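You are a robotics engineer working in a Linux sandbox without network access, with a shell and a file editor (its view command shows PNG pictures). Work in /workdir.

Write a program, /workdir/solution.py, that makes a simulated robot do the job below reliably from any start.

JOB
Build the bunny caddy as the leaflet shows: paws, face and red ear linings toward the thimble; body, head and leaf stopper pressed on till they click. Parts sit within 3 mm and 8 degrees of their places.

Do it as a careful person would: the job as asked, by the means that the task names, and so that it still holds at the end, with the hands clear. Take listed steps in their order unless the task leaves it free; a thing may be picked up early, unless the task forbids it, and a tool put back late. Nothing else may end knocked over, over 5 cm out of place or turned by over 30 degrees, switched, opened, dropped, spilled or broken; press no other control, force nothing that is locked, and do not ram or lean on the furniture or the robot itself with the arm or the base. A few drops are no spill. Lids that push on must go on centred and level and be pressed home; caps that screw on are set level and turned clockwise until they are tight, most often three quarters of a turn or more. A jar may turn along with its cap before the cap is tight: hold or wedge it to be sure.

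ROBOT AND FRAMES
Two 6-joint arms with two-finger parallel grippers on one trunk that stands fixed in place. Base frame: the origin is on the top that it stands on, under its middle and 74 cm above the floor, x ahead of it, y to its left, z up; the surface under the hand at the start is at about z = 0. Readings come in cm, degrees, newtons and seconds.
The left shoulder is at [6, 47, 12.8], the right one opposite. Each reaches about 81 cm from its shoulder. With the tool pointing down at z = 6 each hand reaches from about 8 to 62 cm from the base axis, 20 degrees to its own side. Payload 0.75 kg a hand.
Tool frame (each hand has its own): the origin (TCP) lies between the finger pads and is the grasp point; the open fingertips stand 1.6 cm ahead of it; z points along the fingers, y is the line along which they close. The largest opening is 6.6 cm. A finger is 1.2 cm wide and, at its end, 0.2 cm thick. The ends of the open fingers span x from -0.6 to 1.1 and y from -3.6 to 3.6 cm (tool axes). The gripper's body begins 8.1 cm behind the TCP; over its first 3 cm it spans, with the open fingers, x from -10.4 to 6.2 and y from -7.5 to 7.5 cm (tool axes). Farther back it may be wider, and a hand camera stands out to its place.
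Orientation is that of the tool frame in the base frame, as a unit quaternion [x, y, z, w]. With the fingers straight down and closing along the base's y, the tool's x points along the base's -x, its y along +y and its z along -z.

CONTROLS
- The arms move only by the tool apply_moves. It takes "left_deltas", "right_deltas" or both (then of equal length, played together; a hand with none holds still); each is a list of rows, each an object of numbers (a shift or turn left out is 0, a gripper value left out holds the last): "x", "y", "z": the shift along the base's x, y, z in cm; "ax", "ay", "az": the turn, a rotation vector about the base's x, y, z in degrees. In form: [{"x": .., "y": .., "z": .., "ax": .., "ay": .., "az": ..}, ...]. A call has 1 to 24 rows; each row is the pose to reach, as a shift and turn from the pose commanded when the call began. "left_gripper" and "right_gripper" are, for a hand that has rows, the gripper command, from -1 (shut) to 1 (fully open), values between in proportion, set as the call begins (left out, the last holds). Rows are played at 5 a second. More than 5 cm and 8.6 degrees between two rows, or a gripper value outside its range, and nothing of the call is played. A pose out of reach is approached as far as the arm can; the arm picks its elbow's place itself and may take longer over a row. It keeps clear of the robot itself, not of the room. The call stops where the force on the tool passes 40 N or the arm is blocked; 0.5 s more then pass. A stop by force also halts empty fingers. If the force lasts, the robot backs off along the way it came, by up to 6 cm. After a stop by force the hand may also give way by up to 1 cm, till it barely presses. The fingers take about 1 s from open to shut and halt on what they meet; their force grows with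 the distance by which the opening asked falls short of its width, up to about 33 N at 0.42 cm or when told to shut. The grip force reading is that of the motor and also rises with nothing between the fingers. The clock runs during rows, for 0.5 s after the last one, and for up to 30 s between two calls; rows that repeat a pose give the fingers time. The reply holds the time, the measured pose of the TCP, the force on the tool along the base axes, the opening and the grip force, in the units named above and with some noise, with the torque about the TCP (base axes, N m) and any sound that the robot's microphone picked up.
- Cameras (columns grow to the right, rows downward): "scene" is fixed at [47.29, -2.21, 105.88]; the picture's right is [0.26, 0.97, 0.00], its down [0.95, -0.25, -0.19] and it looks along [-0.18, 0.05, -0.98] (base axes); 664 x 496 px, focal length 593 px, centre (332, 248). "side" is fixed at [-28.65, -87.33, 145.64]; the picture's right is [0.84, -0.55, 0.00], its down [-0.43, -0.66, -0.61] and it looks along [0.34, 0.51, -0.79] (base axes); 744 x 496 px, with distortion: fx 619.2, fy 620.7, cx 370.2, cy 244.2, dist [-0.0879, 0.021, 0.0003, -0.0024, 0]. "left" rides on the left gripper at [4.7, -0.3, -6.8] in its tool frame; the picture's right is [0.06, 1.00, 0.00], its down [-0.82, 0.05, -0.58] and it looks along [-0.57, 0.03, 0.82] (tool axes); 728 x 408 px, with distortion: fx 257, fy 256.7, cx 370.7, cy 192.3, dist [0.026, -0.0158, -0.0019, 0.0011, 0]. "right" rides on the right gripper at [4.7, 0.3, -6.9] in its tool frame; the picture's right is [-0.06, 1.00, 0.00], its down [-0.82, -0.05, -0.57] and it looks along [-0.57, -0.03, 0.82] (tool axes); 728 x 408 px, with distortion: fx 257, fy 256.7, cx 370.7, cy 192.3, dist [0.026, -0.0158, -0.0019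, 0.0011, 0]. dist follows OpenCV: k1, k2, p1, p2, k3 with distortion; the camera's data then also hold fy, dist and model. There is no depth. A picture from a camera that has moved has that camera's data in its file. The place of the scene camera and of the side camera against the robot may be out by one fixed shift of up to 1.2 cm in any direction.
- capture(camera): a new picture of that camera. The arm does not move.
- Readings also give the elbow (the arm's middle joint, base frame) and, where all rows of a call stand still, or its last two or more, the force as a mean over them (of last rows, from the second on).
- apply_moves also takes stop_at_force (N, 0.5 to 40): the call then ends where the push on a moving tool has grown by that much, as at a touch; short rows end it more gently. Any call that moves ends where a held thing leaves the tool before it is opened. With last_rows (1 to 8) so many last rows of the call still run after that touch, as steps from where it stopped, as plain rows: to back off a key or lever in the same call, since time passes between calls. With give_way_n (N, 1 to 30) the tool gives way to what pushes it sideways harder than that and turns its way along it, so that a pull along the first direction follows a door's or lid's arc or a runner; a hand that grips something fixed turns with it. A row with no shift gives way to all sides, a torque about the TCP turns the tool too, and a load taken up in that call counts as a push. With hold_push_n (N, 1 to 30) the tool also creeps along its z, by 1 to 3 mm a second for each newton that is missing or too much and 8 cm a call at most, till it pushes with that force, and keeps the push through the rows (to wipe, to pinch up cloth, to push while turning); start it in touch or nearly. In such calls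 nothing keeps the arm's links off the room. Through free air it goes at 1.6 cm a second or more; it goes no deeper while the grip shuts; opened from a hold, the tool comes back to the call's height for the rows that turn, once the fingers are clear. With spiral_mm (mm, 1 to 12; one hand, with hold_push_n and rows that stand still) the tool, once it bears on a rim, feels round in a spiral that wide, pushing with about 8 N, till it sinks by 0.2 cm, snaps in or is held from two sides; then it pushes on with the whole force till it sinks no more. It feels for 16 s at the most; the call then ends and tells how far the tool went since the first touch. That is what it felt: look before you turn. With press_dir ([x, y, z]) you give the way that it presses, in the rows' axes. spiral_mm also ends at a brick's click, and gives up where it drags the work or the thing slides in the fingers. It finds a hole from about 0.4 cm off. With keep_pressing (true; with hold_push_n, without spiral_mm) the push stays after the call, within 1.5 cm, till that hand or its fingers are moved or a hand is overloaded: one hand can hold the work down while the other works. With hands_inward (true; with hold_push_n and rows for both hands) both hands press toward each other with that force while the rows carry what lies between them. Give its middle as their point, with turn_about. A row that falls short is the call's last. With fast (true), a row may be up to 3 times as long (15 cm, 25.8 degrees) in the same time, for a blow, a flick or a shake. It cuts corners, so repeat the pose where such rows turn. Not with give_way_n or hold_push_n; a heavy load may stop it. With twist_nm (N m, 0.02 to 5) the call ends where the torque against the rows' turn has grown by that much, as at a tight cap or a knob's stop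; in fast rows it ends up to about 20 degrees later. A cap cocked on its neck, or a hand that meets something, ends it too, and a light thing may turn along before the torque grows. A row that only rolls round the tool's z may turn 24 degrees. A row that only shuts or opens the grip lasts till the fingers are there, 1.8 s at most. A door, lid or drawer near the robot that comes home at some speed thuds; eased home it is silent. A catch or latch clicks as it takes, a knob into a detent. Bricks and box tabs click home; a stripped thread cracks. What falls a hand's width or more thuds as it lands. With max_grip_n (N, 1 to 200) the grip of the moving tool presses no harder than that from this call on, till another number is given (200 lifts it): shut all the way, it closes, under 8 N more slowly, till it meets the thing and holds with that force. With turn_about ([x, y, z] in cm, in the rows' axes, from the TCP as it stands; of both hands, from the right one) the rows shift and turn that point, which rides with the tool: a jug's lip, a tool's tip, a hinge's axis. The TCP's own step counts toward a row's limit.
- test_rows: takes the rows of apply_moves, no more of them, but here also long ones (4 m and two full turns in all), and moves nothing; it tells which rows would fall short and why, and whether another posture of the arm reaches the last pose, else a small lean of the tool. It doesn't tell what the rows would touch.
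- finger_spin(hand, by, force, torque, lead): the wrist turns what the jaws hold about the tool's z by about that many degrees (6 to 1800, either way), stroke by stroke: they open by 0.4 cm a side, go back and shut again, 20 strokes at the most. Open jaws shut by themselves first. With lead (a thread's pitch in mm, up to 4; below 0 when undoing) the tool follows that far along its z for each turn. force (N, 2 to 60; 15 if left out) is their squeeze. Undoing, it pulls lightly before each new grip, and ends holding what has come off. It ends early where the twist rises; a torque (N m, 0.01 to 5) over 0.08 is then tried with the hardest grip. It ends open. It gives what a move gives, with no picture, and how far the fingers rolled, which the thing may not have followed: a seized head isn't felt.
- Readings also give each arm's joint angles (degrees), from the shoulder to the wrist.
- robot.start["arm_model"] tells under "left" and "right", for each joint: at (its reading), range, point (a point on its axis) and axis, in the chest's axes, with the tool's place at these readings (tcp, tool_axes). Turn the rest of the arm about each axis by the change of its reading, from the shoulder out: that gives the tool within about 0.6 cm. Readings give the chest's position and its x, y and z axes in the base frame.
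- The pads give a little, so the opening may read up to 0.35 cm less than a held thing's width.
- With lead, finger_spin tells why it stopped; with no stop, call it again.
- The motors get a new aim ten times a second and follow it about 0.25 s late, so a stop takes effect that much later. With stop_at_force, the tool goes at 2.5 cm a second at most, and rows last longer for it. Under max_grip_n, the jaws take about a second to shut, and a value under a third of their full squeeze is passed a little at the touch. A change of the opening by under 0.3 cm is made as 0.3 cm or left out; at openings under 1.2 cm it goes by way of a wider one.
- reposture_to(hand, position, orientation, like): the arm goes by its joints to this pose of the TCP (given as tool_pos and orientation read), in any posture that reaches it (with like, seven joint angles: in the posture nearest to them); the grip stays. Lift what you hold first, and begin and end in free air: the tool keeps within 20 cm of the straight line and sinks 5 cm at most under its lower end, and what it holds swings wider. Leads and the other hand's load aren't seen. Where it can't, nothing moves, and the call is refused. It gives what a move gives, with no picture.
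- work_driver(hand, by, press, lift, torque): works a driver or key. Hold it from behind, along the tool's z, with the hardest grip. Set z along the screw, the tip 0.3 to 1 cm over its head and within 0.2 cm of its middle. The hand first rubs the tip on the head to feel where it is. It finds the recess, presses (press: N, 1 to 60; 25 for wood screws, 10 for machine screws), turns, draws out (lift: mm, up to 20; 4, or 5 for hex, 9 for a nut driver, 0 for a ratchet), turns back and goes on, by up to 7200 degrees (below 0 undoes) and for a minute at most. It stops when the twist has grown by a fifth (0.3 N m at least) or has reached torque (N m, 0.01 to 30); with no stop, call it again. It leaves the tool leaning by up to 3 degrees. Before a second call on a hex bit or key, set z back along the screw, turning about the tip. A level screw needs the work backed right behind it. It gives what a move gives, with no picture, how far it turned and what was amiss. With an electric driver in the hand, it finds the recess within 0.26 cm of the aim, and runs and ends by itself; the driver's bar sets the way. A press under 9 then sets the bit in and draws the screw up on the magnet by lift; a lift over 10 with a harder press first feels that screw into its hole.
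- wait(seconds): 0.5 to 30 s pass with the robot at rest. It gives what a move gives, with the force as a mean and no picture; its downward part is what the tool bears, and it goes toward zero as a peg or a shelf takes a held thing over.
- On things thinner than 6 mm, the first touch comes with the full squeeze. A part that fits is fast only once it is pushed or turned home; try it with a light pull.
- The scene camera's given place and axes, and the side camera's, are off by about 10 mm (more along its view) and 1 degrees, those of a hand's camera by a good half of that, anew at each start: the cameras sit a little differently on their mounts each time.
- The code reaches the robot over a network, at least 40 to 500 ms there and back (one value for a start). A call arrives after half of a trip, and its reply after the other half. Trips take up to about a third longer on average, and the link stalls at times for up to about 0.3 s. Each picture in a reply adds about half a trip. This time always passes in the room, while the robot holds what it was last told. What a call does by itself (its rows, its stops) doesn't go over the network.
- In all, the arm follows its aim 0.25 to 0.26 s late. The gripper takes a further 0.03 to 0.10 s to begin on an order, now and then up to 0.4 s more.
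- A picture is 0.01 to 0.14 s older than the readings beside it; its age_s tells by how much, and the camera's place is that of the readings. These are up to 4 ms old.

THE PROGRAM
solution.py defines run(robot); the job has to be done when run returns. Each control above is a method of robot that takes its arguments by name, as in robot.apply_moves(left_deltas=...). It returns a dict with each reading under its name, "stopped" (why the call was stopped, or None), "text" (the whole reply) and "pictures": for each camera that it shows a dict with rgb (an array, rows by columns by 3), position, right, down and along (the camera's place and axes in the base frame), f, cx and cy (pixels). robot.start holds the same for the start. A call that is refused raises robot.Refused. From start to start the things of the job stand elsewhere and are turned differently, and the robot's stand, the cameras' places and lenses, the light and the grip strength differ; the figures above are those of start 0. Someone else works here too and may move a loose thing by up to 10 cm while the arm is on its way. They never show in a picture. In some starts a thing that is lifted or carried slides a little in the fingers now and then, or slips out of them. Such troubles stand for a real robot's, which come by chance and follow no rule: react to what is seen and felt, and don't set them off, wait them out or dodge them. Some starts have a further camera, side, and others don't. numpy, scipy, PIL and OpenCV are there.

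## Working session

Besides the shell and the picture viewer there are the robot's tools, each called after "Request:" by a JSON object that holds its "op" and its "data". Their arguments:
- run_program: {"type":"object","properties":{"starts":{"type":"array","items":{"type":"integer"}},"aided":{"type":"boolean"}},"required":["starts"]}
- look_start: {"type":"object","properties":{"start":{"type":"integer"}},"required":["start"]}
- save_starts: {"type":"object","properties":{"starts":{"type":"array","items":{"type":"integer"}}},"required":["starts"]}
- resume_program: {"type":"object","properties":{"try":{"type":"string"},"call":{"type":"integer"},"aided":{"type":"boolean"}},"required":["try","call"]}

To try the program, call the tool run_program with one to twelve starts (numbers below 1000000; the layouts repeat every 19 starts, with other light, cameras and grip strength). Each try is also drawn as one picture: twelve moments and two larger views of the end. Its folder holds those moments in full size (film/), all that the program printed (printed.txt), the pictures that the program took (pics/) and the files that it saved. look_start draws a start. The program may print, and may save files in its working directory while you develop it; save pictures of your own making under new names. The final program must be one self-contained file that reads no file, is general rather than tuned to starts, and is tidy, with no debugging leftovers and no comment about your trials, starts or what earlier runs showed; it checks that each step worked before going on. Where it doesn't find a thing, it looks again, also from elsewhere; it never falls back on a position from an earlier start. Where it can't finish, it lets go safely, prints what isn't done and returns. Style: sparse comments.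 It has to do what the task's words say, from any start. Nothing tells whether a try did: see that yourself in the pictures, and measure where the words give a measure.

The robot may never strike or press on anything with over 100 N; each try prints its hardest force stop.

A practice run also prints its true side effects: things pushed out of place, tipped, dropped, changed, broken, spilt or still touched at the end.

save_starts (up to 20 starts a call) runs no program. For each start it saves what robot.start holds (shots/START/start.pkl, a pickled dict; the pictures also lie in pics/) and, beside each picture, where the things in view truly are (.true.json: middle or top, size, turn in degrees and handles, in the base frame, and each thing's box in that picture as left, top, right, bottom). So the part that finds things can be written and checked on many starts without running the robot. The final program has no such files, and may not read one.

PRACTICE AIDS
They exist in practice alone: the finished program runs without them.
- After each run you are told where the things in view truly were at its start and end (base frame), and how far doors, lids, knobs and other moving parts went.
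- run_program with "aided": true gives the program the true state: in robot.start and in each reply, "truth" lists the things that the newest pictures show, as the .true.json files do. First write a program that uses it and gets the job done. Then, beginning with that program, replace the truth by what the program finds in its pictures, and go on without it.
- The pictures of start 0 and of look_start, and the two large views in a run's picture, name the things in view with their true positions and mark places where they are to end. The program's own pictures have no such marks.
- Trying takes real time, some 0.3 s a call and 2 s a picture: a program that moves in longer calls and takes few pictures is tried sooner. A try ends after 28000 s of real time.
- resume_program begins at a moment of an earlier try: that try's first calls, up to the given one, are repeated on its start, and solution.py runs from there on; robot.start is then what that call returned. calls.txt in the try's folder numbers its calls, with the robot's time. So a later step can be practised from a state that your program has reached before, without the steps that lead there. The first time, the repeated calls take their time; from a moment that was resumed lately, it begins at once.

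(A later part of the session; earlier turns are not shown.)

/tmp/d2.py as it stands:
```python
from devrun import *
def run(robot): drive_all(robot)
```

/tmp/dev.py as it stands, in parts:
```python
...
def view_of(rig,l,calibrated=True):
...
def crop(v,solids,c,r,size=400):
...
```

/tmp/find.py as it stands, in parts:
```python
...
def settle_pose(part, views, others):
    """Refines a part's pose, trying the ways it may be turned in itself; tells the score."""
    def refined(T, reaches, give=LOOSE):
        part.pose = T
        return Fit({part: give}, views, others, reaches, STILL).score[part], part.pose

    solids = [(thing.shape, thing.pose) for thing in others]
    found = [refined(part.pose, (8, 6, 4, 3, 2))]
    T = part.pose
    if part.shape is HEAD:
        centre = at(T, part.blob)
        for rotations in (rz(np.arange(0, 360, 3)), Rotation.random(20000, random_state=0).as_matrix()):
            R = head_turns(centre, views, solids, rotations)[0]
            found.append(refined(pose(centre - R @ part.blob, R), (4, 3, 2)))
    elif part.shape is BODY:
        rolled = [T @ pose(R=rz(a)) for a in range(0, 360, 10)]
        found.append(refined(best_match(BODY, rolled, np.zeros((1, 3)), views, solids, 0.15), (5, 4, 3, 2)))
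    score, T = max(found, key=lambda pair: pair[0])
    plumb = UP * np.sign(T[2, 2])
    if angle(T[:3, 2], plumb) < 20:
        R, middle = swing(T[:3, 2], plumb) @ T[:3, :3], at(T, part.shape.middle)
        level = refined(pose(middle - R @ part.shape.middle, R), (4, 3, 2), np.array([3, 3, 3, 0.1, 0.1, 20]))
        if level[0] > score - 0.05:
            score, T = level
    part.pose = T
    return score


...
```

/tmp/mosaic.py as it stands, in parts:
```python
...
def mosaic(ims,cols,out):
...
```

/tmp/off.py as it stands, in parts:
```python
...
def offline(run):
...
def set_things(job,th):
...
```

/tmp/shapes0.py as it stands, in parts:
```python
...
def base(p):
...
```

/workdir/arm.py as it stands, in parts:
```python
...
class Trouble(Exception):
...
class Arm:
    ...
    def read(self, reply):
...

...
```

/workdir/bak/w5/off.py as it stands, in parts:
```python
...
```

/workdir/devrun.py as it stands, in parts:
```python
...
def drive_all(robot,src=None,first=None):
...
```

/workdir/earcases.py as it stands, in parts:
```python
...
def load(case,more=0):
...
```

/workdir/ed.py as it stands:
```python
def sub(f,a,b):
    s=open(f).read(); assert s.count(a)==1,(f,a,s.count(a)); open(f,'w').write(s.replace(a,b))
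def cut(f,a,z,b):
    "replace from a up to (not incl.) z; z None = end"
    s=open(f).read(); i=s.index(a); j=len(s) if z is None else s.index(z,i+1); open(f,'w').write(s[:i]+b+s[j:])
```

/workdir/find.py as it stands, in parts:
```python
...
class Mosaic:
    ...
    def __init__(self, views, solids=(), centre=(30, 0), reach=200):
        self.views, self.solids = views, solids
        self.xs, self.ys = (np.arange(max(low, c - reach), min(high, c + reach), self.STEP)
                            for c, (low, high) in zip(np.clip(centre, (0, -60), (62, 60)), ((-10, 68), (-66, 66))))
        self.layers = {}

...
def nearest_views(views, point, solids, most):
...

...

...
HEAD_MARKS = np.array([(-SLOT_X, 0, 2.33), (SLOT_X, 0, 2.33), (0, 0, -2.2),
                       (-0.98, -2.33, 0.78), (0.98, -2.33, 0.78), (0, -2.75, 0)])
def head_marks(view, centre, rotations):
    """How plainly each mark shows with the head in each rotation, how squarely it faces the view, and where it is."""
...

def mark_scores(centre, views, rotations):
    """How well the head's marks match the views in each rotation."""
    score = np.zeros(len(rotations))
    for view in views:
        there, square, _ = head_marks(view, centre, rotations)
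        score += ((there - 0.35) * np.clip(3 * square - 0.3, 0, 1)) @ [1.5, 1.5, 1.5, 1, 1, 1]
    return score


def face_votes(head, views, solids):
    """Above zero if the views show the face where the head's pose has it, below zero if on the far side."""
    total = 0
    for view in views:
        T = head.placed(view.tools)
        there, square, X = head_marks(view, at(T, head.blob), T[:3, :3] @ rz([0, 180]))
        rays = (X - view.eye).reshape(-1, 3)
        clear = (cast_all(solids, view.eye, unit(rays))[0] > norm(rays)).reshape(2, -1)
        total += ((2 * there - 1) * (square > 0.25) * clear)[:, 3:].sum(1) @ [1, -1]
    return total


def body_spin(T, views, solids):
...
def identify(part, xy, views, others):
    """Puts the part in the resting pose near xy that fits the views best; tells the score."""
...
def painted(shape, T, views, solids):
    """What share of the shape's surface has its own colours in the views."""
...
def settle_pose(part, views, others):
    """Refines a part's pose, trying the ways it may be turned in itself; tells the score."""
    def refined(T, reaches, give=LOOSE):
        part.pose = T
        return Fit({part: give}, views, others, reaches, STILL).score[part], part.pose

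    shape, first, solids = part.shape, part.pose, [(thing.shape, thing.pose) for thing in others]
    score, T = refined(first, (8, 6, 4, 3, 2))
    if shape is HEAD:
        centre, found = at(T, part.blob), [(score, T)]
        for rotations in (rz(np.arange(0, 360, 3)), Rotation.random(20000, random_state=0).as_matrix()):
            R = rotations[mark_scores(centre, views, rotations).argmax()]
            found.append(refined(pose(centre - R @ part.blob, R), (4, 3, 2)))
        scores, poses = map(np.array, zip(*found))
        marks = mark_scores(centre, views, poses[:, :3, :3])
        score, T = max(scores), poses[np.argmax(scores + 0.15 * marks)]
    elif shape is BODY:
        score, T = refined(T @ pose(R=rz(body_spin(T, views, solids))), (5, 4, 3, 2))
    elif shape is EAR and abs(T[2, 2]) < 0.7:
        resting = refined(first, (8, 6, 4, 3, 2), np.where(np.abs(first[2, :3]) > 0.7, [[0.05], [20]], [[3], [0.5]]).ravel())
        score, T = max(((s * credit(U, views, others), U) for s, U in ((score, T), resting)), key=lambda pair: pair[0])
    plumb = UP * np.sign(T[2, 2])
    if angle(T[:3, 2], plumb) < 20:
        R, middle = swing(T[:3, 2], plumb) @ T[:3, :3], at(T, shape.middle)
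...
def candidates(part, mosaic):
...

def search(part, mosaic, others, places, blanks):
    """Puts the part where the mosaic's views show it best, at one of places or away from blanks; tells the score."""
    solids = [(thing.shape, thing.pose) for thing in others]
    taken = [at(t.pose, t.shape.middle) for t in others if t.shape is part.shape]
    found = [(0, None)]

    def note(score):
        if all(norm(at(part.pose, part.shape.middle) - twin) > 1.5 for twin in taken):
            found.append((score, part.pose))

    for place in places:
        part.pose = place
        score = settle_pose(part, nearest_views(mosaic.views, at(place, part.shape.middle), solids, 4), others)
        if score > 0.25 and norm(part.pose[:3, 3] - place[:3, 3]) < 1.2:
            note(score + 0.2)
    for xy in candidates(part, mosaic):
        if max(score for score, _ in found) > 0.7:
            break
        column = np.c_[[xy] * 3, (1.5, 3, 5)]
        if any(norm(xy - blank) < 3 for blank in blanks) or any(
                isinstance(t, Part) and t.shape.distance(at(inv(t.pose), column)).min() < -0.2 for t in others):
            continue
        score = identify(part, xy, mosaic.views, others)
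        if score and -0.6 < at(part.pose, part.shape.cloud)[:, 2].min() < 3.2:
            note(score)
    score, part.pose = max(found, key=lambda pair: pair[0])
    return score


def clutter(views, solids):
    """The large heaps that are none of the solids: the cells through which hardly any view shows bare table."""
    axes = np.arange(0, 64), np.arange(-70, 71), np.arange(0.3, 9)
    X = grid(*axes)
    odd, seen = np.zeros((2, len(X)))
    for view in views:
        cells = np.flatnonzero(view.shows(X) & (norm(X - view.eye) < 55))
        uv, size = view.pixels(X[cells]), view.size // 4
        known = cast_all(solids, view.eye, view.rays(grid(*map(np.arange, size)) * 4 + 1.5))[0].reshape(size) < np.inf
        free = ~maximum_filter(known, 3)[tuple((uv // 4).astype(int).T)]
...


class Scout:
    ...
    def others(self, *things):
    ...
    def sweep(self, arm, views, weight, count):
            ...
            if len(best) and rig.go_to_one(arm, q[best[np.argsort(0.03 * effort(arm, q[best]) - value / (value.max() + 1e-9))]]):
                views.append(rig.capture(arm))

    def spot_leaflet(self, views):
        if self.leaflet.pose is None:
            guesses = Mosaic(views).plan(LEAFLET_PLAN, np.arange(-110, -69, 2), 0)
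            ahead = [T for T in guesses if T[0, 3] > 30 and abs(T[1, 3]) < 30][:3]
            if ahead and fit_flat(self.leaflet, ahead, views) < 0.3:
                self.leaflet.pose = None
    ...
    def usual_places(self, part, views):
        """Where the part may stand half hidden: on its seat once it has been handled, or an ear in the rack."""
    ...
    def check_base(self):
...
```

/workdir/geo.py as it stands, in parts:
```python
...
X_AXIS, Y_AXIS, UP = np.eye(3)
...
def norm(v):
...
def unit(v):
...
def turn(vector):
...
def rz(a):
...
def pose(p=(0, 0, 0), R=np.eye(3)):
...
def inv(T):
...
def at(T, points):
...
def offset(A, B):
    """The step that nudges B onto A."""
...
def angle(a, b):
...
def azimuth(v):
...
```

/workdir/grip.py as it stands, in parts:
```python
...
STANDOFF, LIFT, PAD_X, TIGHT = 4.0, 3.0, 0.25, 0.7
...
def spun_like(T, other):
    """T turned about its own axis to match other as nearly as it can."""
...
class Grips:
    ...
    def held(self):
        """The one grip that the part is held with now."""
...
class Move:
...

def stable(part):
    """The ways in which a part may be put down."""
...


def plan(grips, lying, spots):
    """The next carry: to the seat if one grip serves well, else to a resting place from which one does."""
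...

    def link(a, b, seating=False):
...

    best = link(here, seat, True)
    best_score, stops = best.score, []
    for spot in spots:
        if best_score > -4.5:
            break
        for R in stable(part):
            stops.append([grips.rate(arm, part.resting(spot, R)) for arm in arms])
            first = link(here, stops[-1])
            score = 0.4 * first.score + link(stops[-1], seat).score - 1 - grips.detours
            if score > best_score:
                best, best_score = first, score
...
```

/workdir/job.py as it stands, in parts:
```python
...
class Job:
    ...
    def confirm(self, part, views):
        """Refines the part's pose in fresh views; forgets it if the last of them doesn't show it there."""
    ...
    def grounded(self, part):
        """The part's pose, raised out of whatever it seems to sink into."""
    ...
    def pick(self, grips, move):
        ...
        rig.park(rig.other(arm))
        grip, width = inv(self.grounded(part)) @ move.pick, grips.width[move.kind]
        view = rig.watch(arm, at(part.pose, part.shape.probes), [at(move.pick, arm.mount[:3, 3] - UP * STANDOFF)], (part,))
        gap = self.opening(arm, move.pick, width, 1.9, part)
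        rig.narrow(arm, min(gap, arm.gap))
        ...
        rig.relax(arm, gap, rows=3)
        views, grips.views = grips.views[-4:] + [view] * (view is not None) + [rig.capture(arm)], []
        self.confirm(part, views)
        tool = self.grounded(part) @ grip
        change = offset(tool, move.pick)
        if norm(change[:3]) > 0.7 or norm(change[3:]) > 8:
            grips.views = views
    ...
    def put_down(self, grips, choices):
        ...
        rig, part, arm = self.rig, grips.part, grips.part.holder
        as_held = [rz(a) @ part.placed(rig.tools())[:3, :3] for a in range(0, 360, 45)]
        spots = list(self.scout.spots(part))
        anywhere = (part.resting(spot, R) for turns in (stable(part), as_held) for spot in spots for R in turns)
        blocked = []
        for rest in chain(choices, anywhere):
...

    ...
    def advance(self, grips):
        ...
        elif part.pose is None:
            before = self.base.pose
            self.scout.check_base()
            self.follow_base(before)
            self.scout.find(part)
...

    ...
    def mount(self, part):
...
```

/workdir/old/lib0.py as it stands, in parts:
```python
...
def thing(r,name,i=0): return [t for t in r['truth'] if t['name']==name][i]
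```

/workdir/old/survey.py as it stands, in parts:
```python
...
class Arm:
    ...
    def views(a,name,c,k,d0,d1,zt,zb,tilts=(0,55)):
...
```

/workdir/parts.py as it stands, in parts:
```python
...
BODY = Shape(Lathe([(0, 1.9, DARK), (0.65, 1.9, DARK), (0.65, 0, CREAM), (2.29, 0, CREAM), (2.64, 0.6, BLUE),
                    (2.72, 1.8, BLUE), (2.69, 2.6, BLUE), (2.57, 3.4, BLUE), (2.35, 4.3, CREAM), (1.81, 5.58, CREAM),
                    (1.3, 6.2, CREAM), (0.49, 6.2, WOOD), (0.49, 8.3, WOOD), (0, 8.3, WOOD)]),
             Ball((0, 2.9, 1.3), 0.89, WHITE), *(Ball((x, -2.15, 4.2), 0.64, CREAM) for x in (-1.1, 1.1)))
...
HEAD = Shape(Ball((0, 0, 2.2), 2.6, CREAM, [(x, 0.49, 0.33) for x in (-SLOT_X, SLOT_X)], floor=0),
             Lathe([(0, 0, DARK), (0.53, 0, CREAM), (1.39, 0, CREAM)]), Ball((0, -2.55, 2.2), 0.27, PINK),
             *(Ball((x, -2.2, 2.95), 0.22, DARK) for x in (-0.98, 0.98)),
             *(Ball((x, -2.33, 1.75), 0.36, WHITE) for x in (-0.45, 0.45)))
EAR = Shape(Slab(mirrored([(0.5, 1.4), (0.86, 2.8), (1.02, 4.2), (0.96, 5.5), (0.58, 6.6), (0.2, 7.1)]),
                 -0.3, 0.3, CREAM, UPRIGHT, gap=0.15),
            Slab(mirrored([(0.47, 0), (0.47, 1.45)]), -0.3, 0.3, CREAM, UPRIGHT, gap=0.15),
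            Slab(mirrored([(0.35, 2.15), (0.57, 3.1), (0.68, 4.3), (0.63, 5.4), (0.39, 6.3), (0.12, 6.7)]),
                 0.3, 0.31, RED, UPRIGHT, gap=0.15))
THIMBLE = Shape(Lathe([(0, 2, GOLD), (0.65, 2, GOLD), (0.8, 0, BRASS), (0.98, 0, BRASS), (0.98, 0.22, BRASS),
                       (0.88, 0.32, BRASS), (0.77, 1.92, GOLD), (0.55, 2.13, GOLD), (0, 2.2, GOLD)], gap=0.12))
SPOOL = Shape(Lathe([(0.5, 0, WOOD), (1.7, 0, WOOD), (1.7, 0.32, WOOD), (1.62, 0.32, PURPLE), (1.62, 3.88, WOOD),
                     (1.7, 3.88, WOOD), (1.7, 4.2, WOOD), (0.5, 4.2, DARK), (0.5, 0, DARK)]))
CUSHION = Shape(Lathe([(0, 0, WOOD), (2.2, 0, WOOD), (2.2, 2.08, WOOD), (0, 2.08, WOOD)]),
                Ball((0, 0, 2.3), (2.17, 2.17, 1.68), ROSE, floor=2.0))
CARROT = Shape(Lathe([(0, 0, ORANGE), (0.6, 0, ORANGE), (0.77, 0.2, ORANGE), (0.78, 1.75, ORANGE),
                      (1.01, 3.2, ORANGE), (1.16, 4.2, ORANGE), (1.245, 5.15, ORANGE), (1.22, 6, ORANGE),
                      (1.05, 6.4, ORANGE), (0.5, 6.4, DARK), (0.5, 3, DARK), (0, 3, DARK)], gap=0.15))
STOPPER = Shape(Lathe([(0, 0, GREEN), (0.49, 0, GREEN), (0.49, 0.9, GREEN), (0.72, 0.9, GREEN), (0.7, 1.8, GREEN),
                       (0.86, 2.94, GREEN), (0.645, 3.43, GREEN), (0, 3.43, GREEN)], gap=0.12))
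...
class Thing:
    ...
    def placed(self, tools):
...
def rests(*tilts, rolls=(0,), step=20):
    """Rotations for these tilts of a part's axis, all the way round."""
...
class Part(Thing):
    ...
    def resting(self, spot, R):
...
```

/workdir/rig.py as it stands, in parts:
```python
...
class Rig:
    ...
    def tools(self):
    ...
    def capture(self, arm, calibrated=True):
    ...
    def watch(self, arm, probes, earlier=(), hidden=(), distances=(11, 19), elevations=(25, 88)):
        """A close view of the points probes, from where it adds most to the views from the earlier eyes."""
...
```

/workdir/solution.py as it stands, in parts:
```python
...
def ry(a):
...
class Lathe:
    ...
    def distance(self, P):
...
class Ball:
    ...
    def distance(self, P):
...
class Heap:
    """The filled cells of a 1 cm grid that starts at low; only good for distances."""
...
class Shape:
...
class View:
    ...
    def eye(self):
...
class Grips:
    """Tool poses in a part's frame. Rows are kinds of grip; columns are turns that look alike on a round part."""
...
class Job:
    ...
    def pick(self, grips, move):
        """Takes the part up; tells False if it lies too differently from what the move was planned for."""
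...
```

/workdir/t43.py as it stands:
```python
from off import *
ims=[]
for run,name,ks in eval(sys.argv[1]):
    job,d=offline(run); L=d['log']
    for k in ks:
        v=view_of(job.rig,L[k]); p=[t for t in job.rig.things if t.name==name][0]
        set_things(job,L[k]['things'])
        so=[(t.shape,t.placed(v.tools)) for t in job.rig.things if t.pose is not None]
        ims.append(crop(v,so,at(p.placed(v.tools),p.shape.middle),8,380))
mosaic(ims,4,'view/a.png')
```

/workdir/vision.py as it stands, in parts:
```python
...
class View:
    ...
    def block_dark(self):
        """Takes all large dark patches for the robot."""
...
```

```bash
cd /workdir && cat > e2.py <<'EOF'
from ed import *
sub('find.py','''def mark_scores(centre, views, rotations):
    """How well the head's marks match the views in each rotation."""
    score = np.zeros(len(rotations))
    for view in views:
        there, square, _ = head_marks(view, centre, rotations)
        score += ((there - 0.35) * np.clip(3 * square - 0.3, 0, 1)) @ [1.5, 1.5, 1.5, 1, 1, 1]
    return score
''','''def mark_scores(centre, views, rotations):
    """How well each of the head's marks matches the views in each rotation."""
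    scores = np.zeros((len(rotations), len(HEAD_MARKS)))
    for view in views:
        there, square, _ = head_marks(view, centre, rotations)
        scores += (there - 0.35) * np.clip(3 * square - 0.3, 0, 1) * [1.5, 1.5, 1.5, 1, 1, 1]
    return scores


def head_guesses(centre, views):
    """Rotations that suit the head's marks: upright, any way, and with a dark spot taken for the neck hole."""
    upright, anyhow = rz(np.arange(0, 360, 3)), Rotation.random(20000, random_state=0).as_matrix()
    yield upright[mark_scores(centre, views, upright).sum(1).argmax()]
    marks = mark_scores(centre, views, anyhow)
    yield anyhow[marks.sum(1).argmax()]
    merit = np.minimum(marks, 0).sum(1) + 2 * marks[:, 2] + np.maximum(marks[:, 3:], 0).sum(1)
    for _ in range(3):
        R = anyhow[merit.argmax()]
        merit[angle(anyhow[:, :, 2], R[:, 2]) < 20] = -99
        yield R
''')
sub('find.py','''        centre, found = at(T, part.blob), [(score, T)]
        for rotations in (rz(np.arange(0, 360, 3)), Rotation.random(20000, random_state=0).as_matrix()):
            R = rotations[mark_scores(centre, views, rotations).argmax()]
            found.append(refined(pose(centre - R @ part.blob, R), (4, 3, 2)))
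        scores, poses = map(np.array, zip(*found))
        marks = mark_scores(centre, views, poses[:, :3, :3])
''','''        centre = at(T, part.blob)
        found = [refined(pose(centre - R @ part.blob, R), (4, 3, 2)) for R in head_guesses(centre, views)]
        scores, poses = map(np.array, zip((score, T), *found))
        marks = mark_scores(centre, views, poses[:, :3, :3]).sum(1)
''')
EOF
python3 e2.py; grep -n mark_scores *.py | grep -v "^solution\|^e[0-9]" ; OMP_NUM_THREADS=1 python3 t49.py 3 2>&1 | grep -E "WRONG|wrong|Error|line"
```

```text
find.py:136:def mark_scores(centre, views, rotations):
find.py:148:    yield upright[mark_scores(centre, views, upright).sum(1).argmax()]
find.py:149:    marks = mark_scores(centre, views, anyhow)
find.py:245:        marks = mark_scores(centre, views, poses[:, :3, :3]).sum(1)
023_start55 p103 true 94 got 109 dyaw 172 s 0.35 WRONG
023_start55 p105 true 94 got 81 dyaw 1 s 0.41 WRONG
024_start56 p105 true 117 got 69 dyaw 117 s 0.54 WRONG
wrong 3 of 64 time 19
```

```bash
cd /workdir && OMP_NUM_THREADS=1 python3 t43.py "[('023_start55','head',[101,102,103,104]),('024_start56','head',[101,102,103,104])]"
```

```text
(no output)
```

View /workdir/view/a.png

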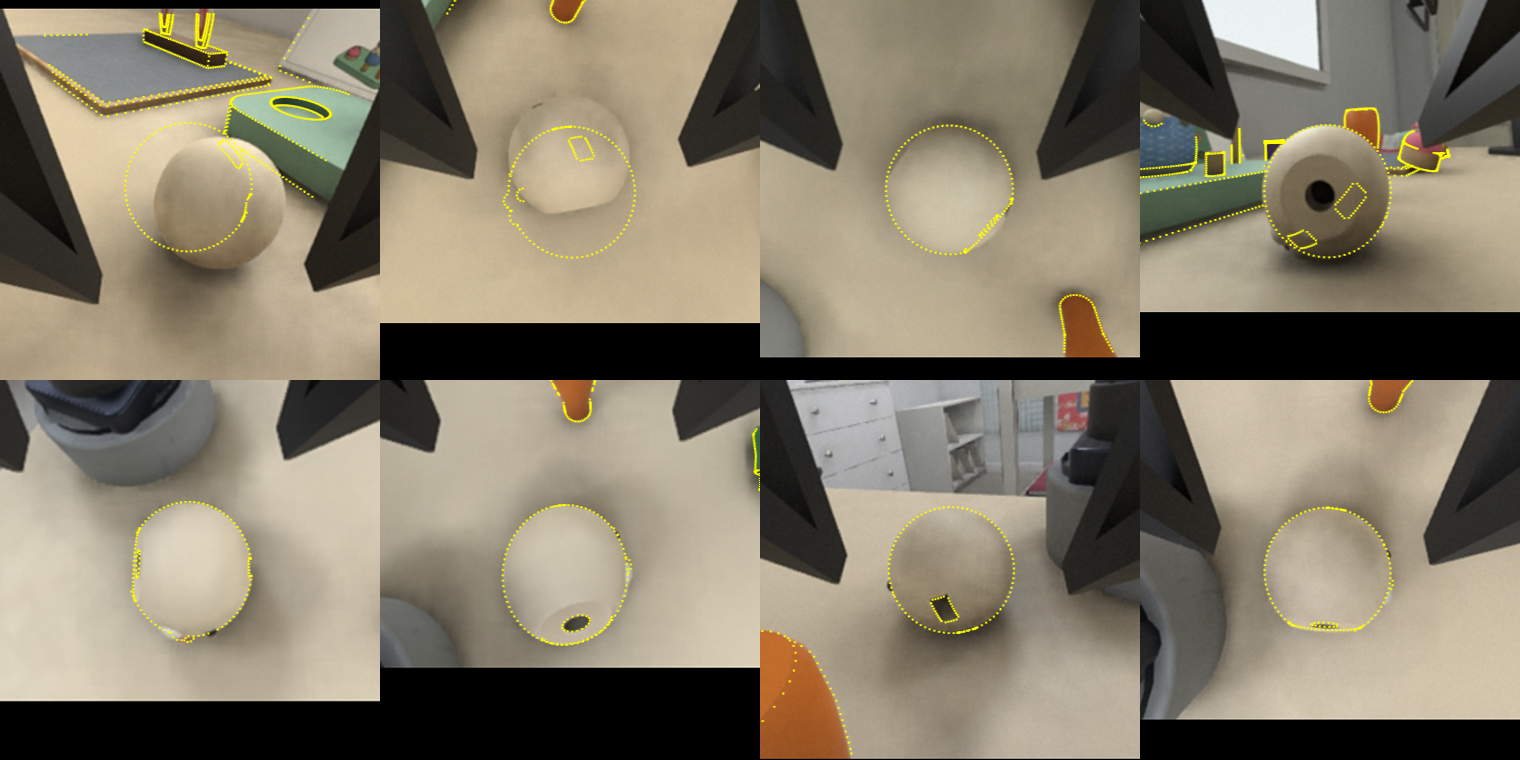

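```bash
cd /workdir && cat > e3.py <<'EOF'
from ed import *
cut('grip.py','def stable(part):','def plan(','''def toppled(part, T):
    """Whether the part is the head and lies over, so that the marks that tell its front may be hidden."""
    return part.shape is HEAD and angle(T[:3, 2], UP) > 25


def stable(part, T):
    """The ways in which a part now at T may be put down; a toppled head is only ever turned toward upright."""
    upright = rests(0, rolls=range(0, 360, 45) if part.faced else (0,))
    if part.shape is HEAD:
        axis, tilt = unit(np.cross(T[:3, 2], UP)), angle(T[:3, 2], UP)
        return upright + [rz(a) @ turn(axis * (tilt - left)) @ T[:3, :3]
                          for left in (70, 94) if left < tilt - 15 for a in range(0, 360, 45)]
    lying = {BODY: rests(101.5, rolls=(-38, -142), step=45), EAR: rests(90, rolls=(90, -90), step=30)}
    for shape, tilt in ((THIMBLE, 95), (SPOOL, 90), (CUSHION, 90), (CARROT, 85), (STOPPER, 85)):
        lying[shape] = rests(tilt, step=30)
    return upright * (part.shape not in (EAR, CARROT, STOPPER)) + lying.get(part.shape, [])


''')
sub('grip.py','''    best_score, stops = best.score, []
''','''    best_score, stops = best.score - 7 * toppled(part, lying), []
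''')
sub('grip.py','''        for R in stable(part):
''','''        for R in stable(part, lying):
''')
sub('grip.py','''link(stops[-1], seat).score - 1 - grips.detours
''','''link(stops[-1], seat).score - 1 - grips.detours - 1.5 * toppled(part, R)
''')
sub('job.py','''        as_held = [rz(a) @ part.placed(rig.tools())[:3, :3] for a in range(0, 360, 45)]
        spots = list(self.scout.spots(part))
        anywhere = (part.resting(spot, R) for turns in (stable(part), as_held) for spot in spots for R in turns)
''','''        held, spots = part.placed(rig.tools()), list(self.scout.spots(part))
        as_held = [rz(a) @ held[:3, :3] for a in range(0, 360, 45)]
        anywhere = (part.resting(spot, R) for turns in (stable(part, held), as_held) for spot in spots for R in turns)
''')
sub('job.py','''        grip, width = inv(self.grounded(part)) @ move.pick, grips.width[move.kind]
        view = rig.watch(arm, at(part.pose, part.shape.probes), [at(move.pick, arm.mount[:3, 3] - UP * STANDOFF)], (part,))
''','''        planned, width = self.grounded(part), grips.width[move.kind]
        views, grips.views = grips.views[-4:], []
        for _ in range(3 if toppled(part, planned) and not views else 1):
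            eyes = [at(move.pick, arm.mount[:3, 3] - UP * STANDOFF)] + [view.eye for view in views]
            view = rig.watch(arm, at(part.pose, part.shape.probes), eyes, (part,))
            views += [view] * (view is not None)
''')
sub('job.py','''        views, grips.views = grips.views[-4:] + [view] * (view is not None) + [rig.capture(arm)], []
        self.confirm(part, views)
        tool = self.grounded(part) @ grip
        change = offset(tool, move.pick)
''','''        views.append(rig.capture(arm))
        self.confirm(part, views)
        found = self.grounded(part)
        any_spin = toppled(part, found) and len(views) > 4 and not move.seating
        tool = (spun_like(found, planned) if any_spin else found) @ inv(planned) @ move.pick
        grip, change = inv(found) @ tool, offset(tool, move.pick)
''')
sub('job.py','''            before = self.base.pose
            self.scout.check_base()
''','''            before, grips.views = self.base.pose, []
            self.scout.check_base()
''')
EOF
python3 e3.py; grep -n "stable(" *.py | grep -v "^solution\|^e[0-9]"; cat t47.py; grep -n "def turn\|def swing\|def unit\|def angle" -A6 geo.py | head -50
```

```text
grip.py:100:def stable(part, T):
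grip.py:127:        for R in stable(part, lying):
job.py:234:        anywhere = (part.resting(spot, R) for turns in (stable(part, held), as_held) for spot in spots for R in turns)
t22.py:18:for R in stable(p)[:4]:
t45.py:15:            for R in stable(p):
from off import *
import find
for run,k,k0,kc in eval(sys.argv[1]):
    job,d=offline(run); L=d['log']; sc=job.scout; set_things(job,L[k]['things']); views=[view_of(job.rig,l) for l in L[k0:k]]
    for v in views[:kc-k0]: v.block_dark()
    p=job.parts[4]; p.pose=None
    for place in sc.usual_places(p,views):
        p.pose=place; o=sc.others(p); vs=nearest_views(views,at(place,p.shape.middle),[(t.shape,t.pose) for t in o],4)
        s=settle_pose(p,vs,o); print('  ',place[:3,3],round(s,2),offset(p.pose,place),[(views.index(v)+k0,round(norm(v.eye-place[:3,3]))) for v in vs],round(painted(EAR,p.pose,vs,[]),2))
    p.pose=None; print(search(p,Mosaic(views,[(sc.leaflet.shape,sc.leaflet.pose)]),sc.others(p),sc.usual_places(p,views),[]),p.pose[:3,3])
23:def unit(v):
24-    v = np.asarray(v, float)
25-    return v / np.maximum(norm(v), 1e-12)[..., None]
26-
27-
28:def turn(vector):
29-    return cv2.Rodrigues(np.radians(np.asarray(vector, float)))[0]
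30-
31-
32:def turn_of(R):
33-    return Rotation.from_matrix(R).as_rotvec(degrees=True)
34-
35-
36-def spin(axis, degrees):
37-    a = np.radians(degrees)
38-    i, j = (axis + 1) % 3, (axis + 2) % 3
--
101:def angle(a, b):
102-    return np.degrees(np.arccos(np.clip((unit(a) * unit(b)).sum(-1), -1, 1)))
103-
104-
105:def swing(a, b):
106-    """The shortest turn that takes direction a to direction b."""
107-    axis = np.cross(a, b)
108-    if norm(axis) < 1e-9:
109-        axis = np.cross(a, [0.3, 0.5, 0.8])
110-    return turn(unit(axis) * angle(a, b))
111-
```

```bash
cd /workdir && cat > t50.py <<'EOF'
# replay of the survey's part search, as live
from off import *
import find
for run,kc,k in eval(sys.argv[1]):
    job,d=offline(run); L=d['log']; sc=job.scout; views=[view_of(job.rig,l) for l in L[:k]]
    print(run,[ (i,L[i]['n']) for i in (kc-1,kc,k-1,k)])
    set_things(job,L[k]['things']); print({t.name:t.pose is not None for t in job.rig.things if t.pose is None}, 'board',sc.boards[0].pose[:3,3],azimuth(sc.boards[0].pose[:3,0]))
    for v in views[:kc]: v.block_dark()
    for p in job.parts[3:5]: print(p.name,p.pose is not None and p.pose[:3,3]); 
    keep=job.parts[3].pose
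    for both in (0,1):
      job.parts[3].pose=keep if both else None
      p=job.parts[4]; p.pose=None
      for place in sc.usual_places(p,views):
        p.pose=place; o=sc.others(p); vs=nearest_views(views,at(place,p.shape.middle),[(t.shape,t.pose) for t in o],4)
        s=settle_pose(p,vs,o); print('  ',place[:3,3],round(s,2),offset(p.pose,place),[(views.index(v),round(norm(v.eye-place[:3,3]))) for v in vs],round(painted(EAR,p.pose,vs,[]),2))
EOF
OMP_NUM_THREADS=1 python3 t50.py "[('029_start75',14,33),('029_start71',14,28),('029_start73',14,28)]" 2>&1 | cut -c1-220; grep -h calibration runs/029_start7[135]/dev.txt | cut -c1-40
```

```text
029_start75 [(13, 38), (14, 41), (32, 91), (33, 94)]
{} board [35.37 29.84  0.  ] -74.8179309937469
right ear [41.2  34.95  0.86]
left ear [-6.54 -0.94  1.04]
   [41.21 35.05  0.8 ] 0.44 [-0.01 -0.06  0.01  0.02  0.01 -1.08] [(30, 21), (16, 31), (15, 37), (19, 39)] 0.5
   [43.04 28.3   0.8 ] 0.28 [-0.03 -0.01  0.03  0.01  0.01 -2.09] [(29, 21), (15, 35), (18, 39), (4, 39)] 0.4
   [41.21 35.05  0.8 ] 0.43 [-0.01 -0.05  0.    0.01  0.02 -0.79] [(30, 21), (16, 31), (15, 37), (19, 39)] 0.5
   [43.04 28.3   0.8 ] 0.28 [-0.03 -0.01  0.03  0.01  0.01 -2.12] [(29, 21), (15, 35), (18, 39), (4, 39)] 0.4
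029_start71 [(13, 38), (14, 42), (27, 72), (28, 77)]
{} board [28.32 26.13  0.  ] -91.88042688648703
right ear [35.21 22.4   0.85]
left ear [35.42 29.42  0.76]
   [35.43 29.39  0.8 ] 0.29 [-0.01  0.02 -0.04  0.01  0.    0.5 ] [(19, 30), (14, 32), (18, 37), (20, 38)] 0.41
   [35.2 22.4  0.8] 0.41 [ 0.01 -0.    0.05 -0.   -0.04  1.51] [(12, 26), (14, 32), (18, 39), (5, 43)] 0.5
   [35.43 29.39  0.8 ] 0.29 [-0.01  0.02 -0.04  0.01  0.    0.51] [(19, 30), (14, 32), (18, 37), (20, 38)] 0.41
   [35.2 22.4  0.8] 0.4 [ 0.01 -0.    0.05 -0.   -0.04  1.49] [(12, 26), (14, 32), (18, 39), (5, 43)] 0.5
029_start73 [(13, 45), (14, 50), (27, 79), (28, 83)]
{} board [32.04 21.08  0.  ] -85.20629698270142
right ear [38.72 25.12  0.79]
left ear [39.3  18.17  0.76]
   [38.73 25.15  0.8 ] 0.4 [-0.   -0.03 -0.09  0.02  0.   -1.18] [(14, 33), (15, 33), (20, 39), (11, 53)] 0.47
   [39.31 18.18  0.8 ] 0.31 [-0.01 -0.01 -0.04  0.01  0.01  0.82] [(14, 31), (15, 36), (11, 48), (5, 50)] 0.38
   [38.73 25.15  0.8 ] 0.4 [-0.   -0.03 -0.08  0.02  0.   -1.07] [(14, 33), (15, 33), (20, 39), (11, 53)] 0.47
   [39.31 18.18  0.8 ] 0.31 [-0.01 -0.01 -0.04  0.01  0.01  0.77] [(14, 31), (15, 36), (11, 48), (5, 50)] 0.38
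  40 p14  calibration [1.8 2.2 1.2 2.9 0
  47 p14  calibration [1.1 1.5 1.1 1.3 0
  43 p15  calibration [ 1.7  1.2  1.6  1
```

```bash
cd /workdir && ls runs/029_start75/pics | sed -n 32,40p; OMP_NUM_THREADS=1 python3 - <<'EOF'
from off import *
job,d=offline('029_start75'); L=d['log']; ims=[]
for k in (33,34):
    v=view_of(job.rig,L[k]); set_things(job,L[35]['things'])
    so=[(t.shape,t.placed(v.tools)) for t in job.rig.things if t.pose is not None]
    ims.append(crop(v,so,np.array([-7,3,1.]),22,500))
mosaic(ims,2,'view/a.png')
EOF
```

```text
045_right.png
048_right.json
048_right.png
052_left.json
052_left.png
056_left.json
056_left.png
064_left.json
064_left.png
```

View /workdir/view/a.png

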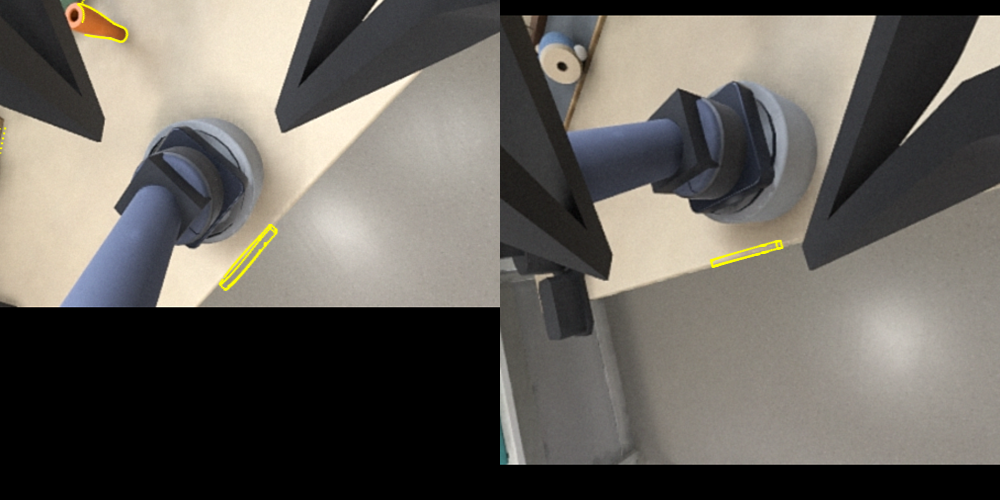

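```bash
cd /workdir && cat > e4.py <<'EOF'
from ed import *
sub('find.py',"((-10, 68), (-66, 66))","((-3, 68), (-66, 66))")
cut('find.py','def search(part,','def clutter(','''def search(part, mosaic, others, places, blanks):
    """Puts the part where the mosaic's views show it best, apart from blanks; tells the score.

    places are tried first, and a part that hasn't been handled is sought elsewhere only if it isn't there.
    """
    solids = [(thing.shape, thing.pose) for thing in others]
    taken = [at(t.pose, t.shape.middle) for t in others if t.shape is part.shape]
    found, untouched = [(0, None)], part.last is None

    def note(score):
        if all(norm(at(part.pose, part.shape.middle) - twin) > 1.5 for twin in taken):
            found.append((score, part.pose))

    def blank(xy):
        return any(norm(xy - spot) < 3 for spot in blanks)

    for place in places:
        part.pose, middle = place, at(place, part.shape.middle)
        score = settle_pose(part, nearest_views(mosaic.views, middle, solids, 4), others)
        if score > (0.15 if untouched else 0.25) and norm(part.pose[:3, 3] - place[:3, 3]) < 1.2 and not blank(middle[:2]):
            note(score + 0.2)
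    enough = 0 if untouched and len(found) > 1 else 0.7
    for xy in candidates(part, mosaic):
        if max(score for score, _ in found) > enough:
            break
        column = np.c_[[xy] * 3, (1.5, 3, 5)]
        if blank(xy) or any(isinstance(t, Part) and t.shape.distance(at(inv(t.pose), column)).min() < -0.2 for t in others):
            continue
        score = identify(part, xy, mosaic.views, others)
        if score and -0.6 < at(part.pose, part.shape.cloud)[:, 2].min() < 3.2:
            note(score)
    score, part.pose = max(found, key=lambda pair: pair[0])
    return score


''')
EOF
python3 e4.py && ./b devrun.py d2.py && python3 -m pyflakes solution.py 2>/dev/null | head; cat > t51.py <<'EOF'
# plan for a toppled head
from off import *
for run,k in eval(sys.argv[1]):
    job,d=offline(run); set_things(job,d['log'][k]['things']); sc=job.scout; rig=job.rig
    st=pickle.load(open(f'runs/{run}/ck.pkl','rb'))['ck']['survey']
    rig.unknown=sc.heaps=[(Shape(Heap(*h)),np.eye(4)) for h in st.get('heaps',[])]
    p=job.parts[2]; c=at(p.pose,p.blob); g=Grips(rig,p)
    for arm in rig.arms: arm.q=arm.home
    rng=np.random.default_rng(1)
    for tilt in (70,94,117,131,152,178):
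        out=[]; t0=time.time()
        for _ in range(3):
            R=rz(rng.uniform(0,360))@ry(tilt)@rz(rng.uniform(0,360)); p.pose=pose(c-R@p.blob,R)
            m=plan(g,job.grounded(p),sc.spots(p))
            out.append(m and f"{m.arm.name[0]} {m.score:.1f} {'SEAT' if m.seating else 'to %.0f'%angle((m.place@inv(m.pick)@p.pose)[:3,2],UP)} ({angle(m.pick[:3,2],-UP):.0f},{angle(m.place[:3,2],-UP):.0f})")
        print(run,k,tilt,out,round(time.time()-t0),flush=True)
EOF
OMP_NUM_THREADS=1 python3 t51.py "[('029_start74',62),('029_start74',82)]"
```

```text
029_start74 62 70 ['l -2.0 to 0 (47,24)', 'l -0.9 to 0 (34,36)', 'l -3.2 to 0 (37,36)'] 6
029_start74 62 94 ['l -0.8 to 70 (10,14)', 'l -3.9 to 0 (51,48)', 'l -1.1 to 70 (10,14)'] 8
029_start74 62 117 ['l -1.8 to 70 (36,19)', 'l -1.5 to 70 (21,26)', 'l -0.9 to 70 (22,26)'] 11
029_start74 62 131 ['l -1.0 to 70 (35,26)', 'l -1.8 to 70 (11,50)', 'l -1.9 to 70 (47,16)'] 34
029_start74 62 152 ['l -3.2 to 94 (25,44)', 'l -3.2 to 70 (45,39)', 'l -1.6 to 70 (32,50)'] 34
029_start74 62 178 ['l -2.5 to 94 (34,51)', 'l -2.2 to 94 (34,54)', 'l -1.2 to 94 (34,50)'] 47
029_start74 82 70 ['l -1.2 to 0 (35,36)', 'l -0.9 to 0 (34,36)', 'l -1.9 to 0 (59,12)'] 6
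029_start74 82 94 ['l -0.6 to 70 (10,14)', 'l -0.7 to 70 (11,15)', 'l -0.5 to 70 (10,14)'] 9
029_start74 82 117 ['l -0.8 to 70 (9,38)', 'l -0.7 to 70 (9,38)', 'l -0.9 to 70 (22,26)'] 23
029_start74 82 131 ['l -1.0 to 70 (23,38)', 'l -1.5 to 70 (25,39)', 'l -1.2 to 70 (36,27)'] 36
029_start74 82 152 ['l -1.5 to 70 (33,51)', 'l -1.9 to 70 (33,51)', 'l -1.3 to 70 (56,26)'] 26
029_start74 82 178 ['l -2.1 to 94 (34,51)', 'l -1.7 to 94 (34,50)', 'l -1.2 to 94 (34,50)'] 47
```

```bash
cd /workdir && python3 - <<'EOF'
from ed import *
sub('grip.py',"- grips.detours - 1.5 * toppled(part, R)","- grips.detours - 3 * toppled(part, R)")
sub('grip.py',"best.score - 7 * toppled(part, lying)","best.score - 9 * toppled(part, lying)")
EOF
sed -i 's/for tilt in (70,94,117,131,152,178)/for tilt in (94,117)/' t51.py; OMP_NUM_THREADS=1 python3 t51.py "[('029_start74',62),('029_start74',82)]"; cat > d6.py <<'EOF'
from devrun import *
import json
def run(robot):
    run_,ck,n,name,last,upto=json.load(open('/workdir/res.json'))
    def first(tap,job):
        tap.n=n
        for a in job.rig.arms: a.read(robot.start); a.command=a.q
        p=[p for p in job.parts if p.name==name][0]
        if last: p.pose=None; p.last=np.array(last)
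        for p in job.parts:
            if p not in job.done: job.mount(p)
            if p.name==upto: raise Trouble('enough')
    drive_all(robot,(run_,ck),first)
EOF
echo '["029_start74","collar",397,"head",[18.8,5.7,2.4],"head"]' > res.json && ./b devrun.py d6.py
```

```text
029_start74 62 94 ['l -2.9 to 0 (47,48)', 'l -2.2 to 0 (46,48)', 'l -0.8 to 70 (10,14)'] 24
029_start74 62 117 ['l -1.6 to 70 (9,38)', 'l -1.1 to 70 (10,38)', 'l -1.6 to 70 (15,62)'] 49
029_start74 82 94 ['l -0.6 to 70 (10,14)', 'l -1.8 to 0 (46,48)', 'l -2.1 to 0 (59,36)'] 17
029_start74 82 117 ['l -0.7 to 70 (21,26)', 'l -0.9 to 70 (22,26)', 'r -0.6 to 70 (21,26)'] 44
```

Request:
{"op": "resume_program", "data": {"try": "029_start74", "call": 397, "aided": true}}

```text
start 74: the program ran to its end; ended at 1002 s after 171 calls; force stops 0; side effects: none; picture: runs/030_start74/film.png
truly, at the start (base frame, cm): caddy base middle [34.8, 3.7, 3.7], turned -93.0 degrees; bunny collar middle [30.5, 33.2, 1.3], turned -86.0 degrees; wooden ear middle [38.8, 36.8, 4.4], turned -86.0 degrees; wooden ear middle [39.3, 29.8, 4.4], turned -86.0 degrees; pincushion middle [21.7, -18.4, 2.6], turned 13.0 degrees; wooden spool middle [49.3, -22.4, 2.1], turned -76.0 degrees; thimble middle [23.4, -40.9, 1.1], turned -60.0 degrees; carrot needle tube middle [22.3, -3.7, 3.2], turned 99.0 degrees; bunny body middle [19.0, 14.2, 2.0], turned -84.0 degrees; bunny head middle [42.3, 15.7, 2.2], turned -16.0 degrees; leaf stopper middle [43.4, -17.7, 1.6], turned 31.0 degrees; caddy notions parts board middle [33.6, -26.5, 1.2], turned -90.0 degrees; bunny parts board middle [32.0, 32.8, 1.1], turned -86.0 degrees; leaflet middle [59.1, 4.9, 13.3], turned -92.0 degrees; doll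 quilt middle [34.1, -53.2, 1.9], its own corners [[31.7, -57.5, 0.1], [25.2, -52.1, 0.1], [47.2, -53.3, 0.1], [42.4, -64.7, 0.1]], 26% lying open
truly, at the end (base frame, cm): caddy base middle [34.8, 3.7, 3.7], turned -93.0 degrees; bunny collar middle [36.6, 3.6, 9.0], turned 138.0 degrees; wooden ear middle [38.8, 36.8, 4.4], turned -86.0 degrees; wooden ear middle [39.3, 29.8, 4.4], turned -86.0 degrees; pincushion middle [21.7, -18.4, 2.6], turned 13.0 degrees; wooden spool middle [49.3, -22.4, 2.1], turned -76.0 degrees; thimble middle [23.4, -40.9, 1.1], turned -60.0 degrees; carrot needle tube middle [22.3, -3.7, 3.2], turned 99.0 degrees; bunny body middle [37.1, 3.6, 6.5], turned -93.0 degrees; bunny head middle [36.6, 3.6, 11.8], turned -93.0 degrees; leaf stopper middle [43.4, -17.7, 1.6], turned 31.0 degrees; bunny parts board middle [32.0, 32.8, 1.1], turned -86.0 degrees; doll quilt middle [34.1, -53.2, 1.9], its own corners [[31.7, -57.5, 0.1], [25.2, -52.1, 0.1], [47.2, -53.3, 0.1], [42.4, -64.7, 0.1]], 26% lying open; caddy notions parts board middle [33.6, -26.5, 1.2], turned -90.0 degrees
Stopped: enough
done 3 calls 568 pics 26
```

```bash
cd /workdir && grep -v " servo" runs/030_start74/dev.txt | cut -c1-200; grep -v " servo" runs/029_start71/dev.txt | cut -c1-220 | awk '($1>310 && $1<365) || ($1>470 && $1<560)'
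```

```text
 416 p6     close look head [18.8  5.8  2.4] 2
 416 p6   FOUND head [18.8  5.8  2.4] tilt 151 ([19.7, 5.5, 2.2], 3.0, 152)
 428 p10    confirm 4 0.54 [ 0.02 -0.01  0.02  0.37  0.79  0.48] at [18.8  5.8  2.4] tilt 151 ([19.7, 5.5, 2.2], 3.0, 152)
 438 p10  pick head True left REST score -1.5 tilts 32 51 h 2.2 cost 0.16 w 5.2 gap 4.86
 442 p11    regard 1 True 0.80 n 104 d [-0.03  0.04  0.04  0.35 -0.1   0.1 ]
 451 p11    sink mouth 0.2 -> -0.15 rot [-0.1  0.2  0.1] h/side/Fz 142/4/3 96/20/5 69/4/5 47/6/4 24/5/4 -8/3/4 -13/1/9 -15/6/16 []
 454 p11  put_down head [27.  36.4  3.2]
 467 p15    confirm 4 0.88 [-0.05  0.04  0.05  0.05  0.21  0.27] at [26.9 36.5  3.2] tilt 70 ([27.8, 36.1, 3.3], -42.0, 70)
 477 p15  pick head True left REST score -1.0 tilts 34 36 h 2.2 cost 0.16 w 5.2 gap 4.93
 480 p16    regard 1 True 0.69 n 103 d [ 0.02  0.03 -0.02  0.19  0.97  0.92]
 492 p16    sink mouth 0.2 -> 0.02 rot [-1.4 -1.8  1.1] h/side/Fz 146/4/4 104/7/4 68/15/3 62/13/3 58/11/3 48/5/2 18/5/3 4/3/4 2/5/12 2/6/15 []
 495 p16  put_down head [18.5  6.6  2.2]
 501 p18    confirm 2 0.61 [-0.02  0.01 -0.02  1.38  1.88  0.98] at [18.5  6.5  2.2] tilt 0 ([19.5, 6.3, 2.4], -133.0, 0)
 510 p18  pick head True left seat score -0.5 tilts 14 12 h 2.2 cost 0.16 w 5.2 gap 4.9
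 513 p19    regard 1 True 0.61 n 138 d [ 0.03  0.03 -0.03 -0.65 -0.22 -0.24]
 523 p22    measure 3 [0.69 0.74 0.76] n [348 641 184] d [ 0.03  0.02 -0.02 -0.02  0.13 -0.73] 
 523 p22    front True extra calls 0 
 532 p22    sink mouth 1.2 -> 0.61 rot [-1.  -0.8 -0.3] h/side/Fz 214/12/3 161/2/3 149/1/4 114/3/4 103/2/6 85/4/8 68/4/10 62/6/12 61/6/14 []
 537 p24    measure 2 [0.63 0.75 0.83] n [276 429 127] d [ 0.01 -0.02 -0.17 -0.59 -0.94  0.25] 
 537 p24  inspect head (array([0.03, 0.64, 1.1 , 0.12]), True) False ([36.6, 3.6, 12.4], -93.0, 1)
 547 p24    sink mouth 0.15 -> -0.05 rot [ 0.  -0.3 -0.2] h/side/Fz 52/5/5 3/6/4 -1/10/8 -5/12/9 []
 556 p24    push z/Fz 0/12 -5/16 -10/20 -11/20 -12/18 -11/15 -11/17 -12/18 -51/21 moved [-0.12  0.05 -0.51] [ 0.6  0.7 -0.1] ['snap']
 560 p26    measure 2 [0.91 0.84 0.72] n [ 83 167  10] d [-0.02 -0.02 -0.72  0.1  -1.53  0.05] 
 560 p26  inspect head (array([0.01, 0.08, 1.6 , 0.07]), True) True ([36.6, 3.6, 11.8], -93.0, 1)
 560 p26  [head] t 199 cpu 26
 560 p26  STOPPED enough
 315 p63    sink mouth 0.15 -> 0.35 rot [-0.8 -0.5  0.4] h/side/Fz 70/8/4 55/8/4 35/15/4 []
 333 p63    FAILED play stopped in row 3 (right hand): the force on the tool passed its limit at 40 N (t [  64.   27.   64.   -6.   87. -145.]
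 333 p63    push z/Fz 0/1 -16/4 -27/1 -31/-3 -30/2 -30/2 -29/7 -31/9 -32/11 -35/25 -45/19 -48/20 -49/30 -59/21 -59/32 -59/30 -59/30 -64/39 moved [-0.17  0.19 -0.64] [-0.3  0.6  0.1] []
 337 p65    measure 2 [0.77 0.79 0.82] n [ 99 187  18] d [-0.02  0.02  0.3   0.09  1.8   0.17] 
 337 p65  inspect head (array([0.06, 0.3 , 1.72, 0.36]), True) False ([29.5, -2.9, 12.1], -90.0, 2)
 353 p65    sink mouth 0.15 -> -0.01 rot [ 1.  -0.1 -0.2] h/side/Fz 62/10/5 63/11/2 65/11/2 61/13/5 61/7/1 43/8/4 43/9/1 44/5/4 21/6/4 -2/4/6 -2/3/5 -1/3/9 []
 360 p65    push z/Fz 0/6 2/9 -3/3 -4/3 -4/4 -1/5 -12/12 moved [ 0.02 -0.   -0.12] [-0.5  0.5  0. ] ['snap']
 364 p67    measure 2 [0.83 0.79 0.79] n [ 80 157  19] d [-0.05 -0.04  0.17  0.63  2.06 -0.65] 
 364 p67  inspect head (array([0.05, 0.17, 2.18, 0.25]), True) True ([29.5, -2.9, 11.9], -90.0, 3)
 364 p67  [head] t 889 cpu 69
 476 p83    sink mouth 1.25 -> -0.07 rot [-1.9 -0.9  0.8] h/side/Fz 204/11/6 150/15/5 149/15/-0 150/11/1 153/8/1 154/13/-1 154/14/-0 149/9/5 136/12/5 88/5/5 77/2/5 26/5/4 12/1/5 -4/1/5 -7/4/11 -7/8/12 -7/13/13 []
 481 p85    measure 2 [0.55 0.85 0.63] n [296 227 140] d [-0.06 -0.07 -0.02 -0.67  0.8   1.91] 
 481 p85  inspect left ear (array([ 0.06, -0.03,  4.8 ,  2.91]), True) False ([29.6, -1.2, 16.3], -90.0, 17)
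 481 p85  [left ear] t 1087 cpu 76
 492 p87    confirm 2 0.40 [-0.06 -0.02  0.08 -0.02 -0.02 -0.  ] at [ 22.4 -43.6   2.1] tilt 0 ([22.1, -43.8, 1.9], -117.0, 0)
 500 p87  pick thimble True right seat score -0.9 tilts 15 15 h 1.4 cost 0.32 w 1.62 gap 1.73
 505 p88    regard 1 True 0.64 n 56 d [-0.3  -0.    0.7   0.69  5.58  0.16]
 505 p88  INSERT FAILED thimble
 508 p89    regard 1 True 0.74 n 51 d [-0.06  0.02  0.12  0.28  0.41  0.04]
 517 p89    sink mouth 0.2 -> -0.60 rot [0.1 0.1 0.2] h/side/Fz 142/10/6 85/10/6 69/7/5 41/4/4 30/7/5 -5/19/6 -30/18/5 -60/24/5 []
 520 p89  put_down thimble [ 22.2 -43.5   1.5]
 526 p91    confirm 2 0.39 [-0.18 -0.07  0.61 -0.1  -0.11 -0.  ] at [ 22.  -43.6   2.1] tilt 0 ([21.6, -43.8, 1.9], -63.0, 0)
 532 p91  pick thimble True right seat score -1.5 tilts 15 15 h 1.4 cost 0.44 w 1.62 gap 1.65
 535 p92    regard 1 True 0.62 n 40 d [-0.37  0.01  0.81  0.24  3.    0.07]
 550 p95    measure 3 [0.47 0.54] n [182 491] d [ 0.21 -0.05 -0.57  3.09 -3.2   0.66] 
```

```bash
cd /workdir && cp geo.py kin.py parts.py vision.py arm.py rig.py calib.py find.py grip.py job.py main.py bak/w10/ && ./b devrun.py d2.py && df -h /workdir | tail -1 && du -sh runs
```

```text
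/dev/vda        252G   17G   65G  20% /
15G	runs
```

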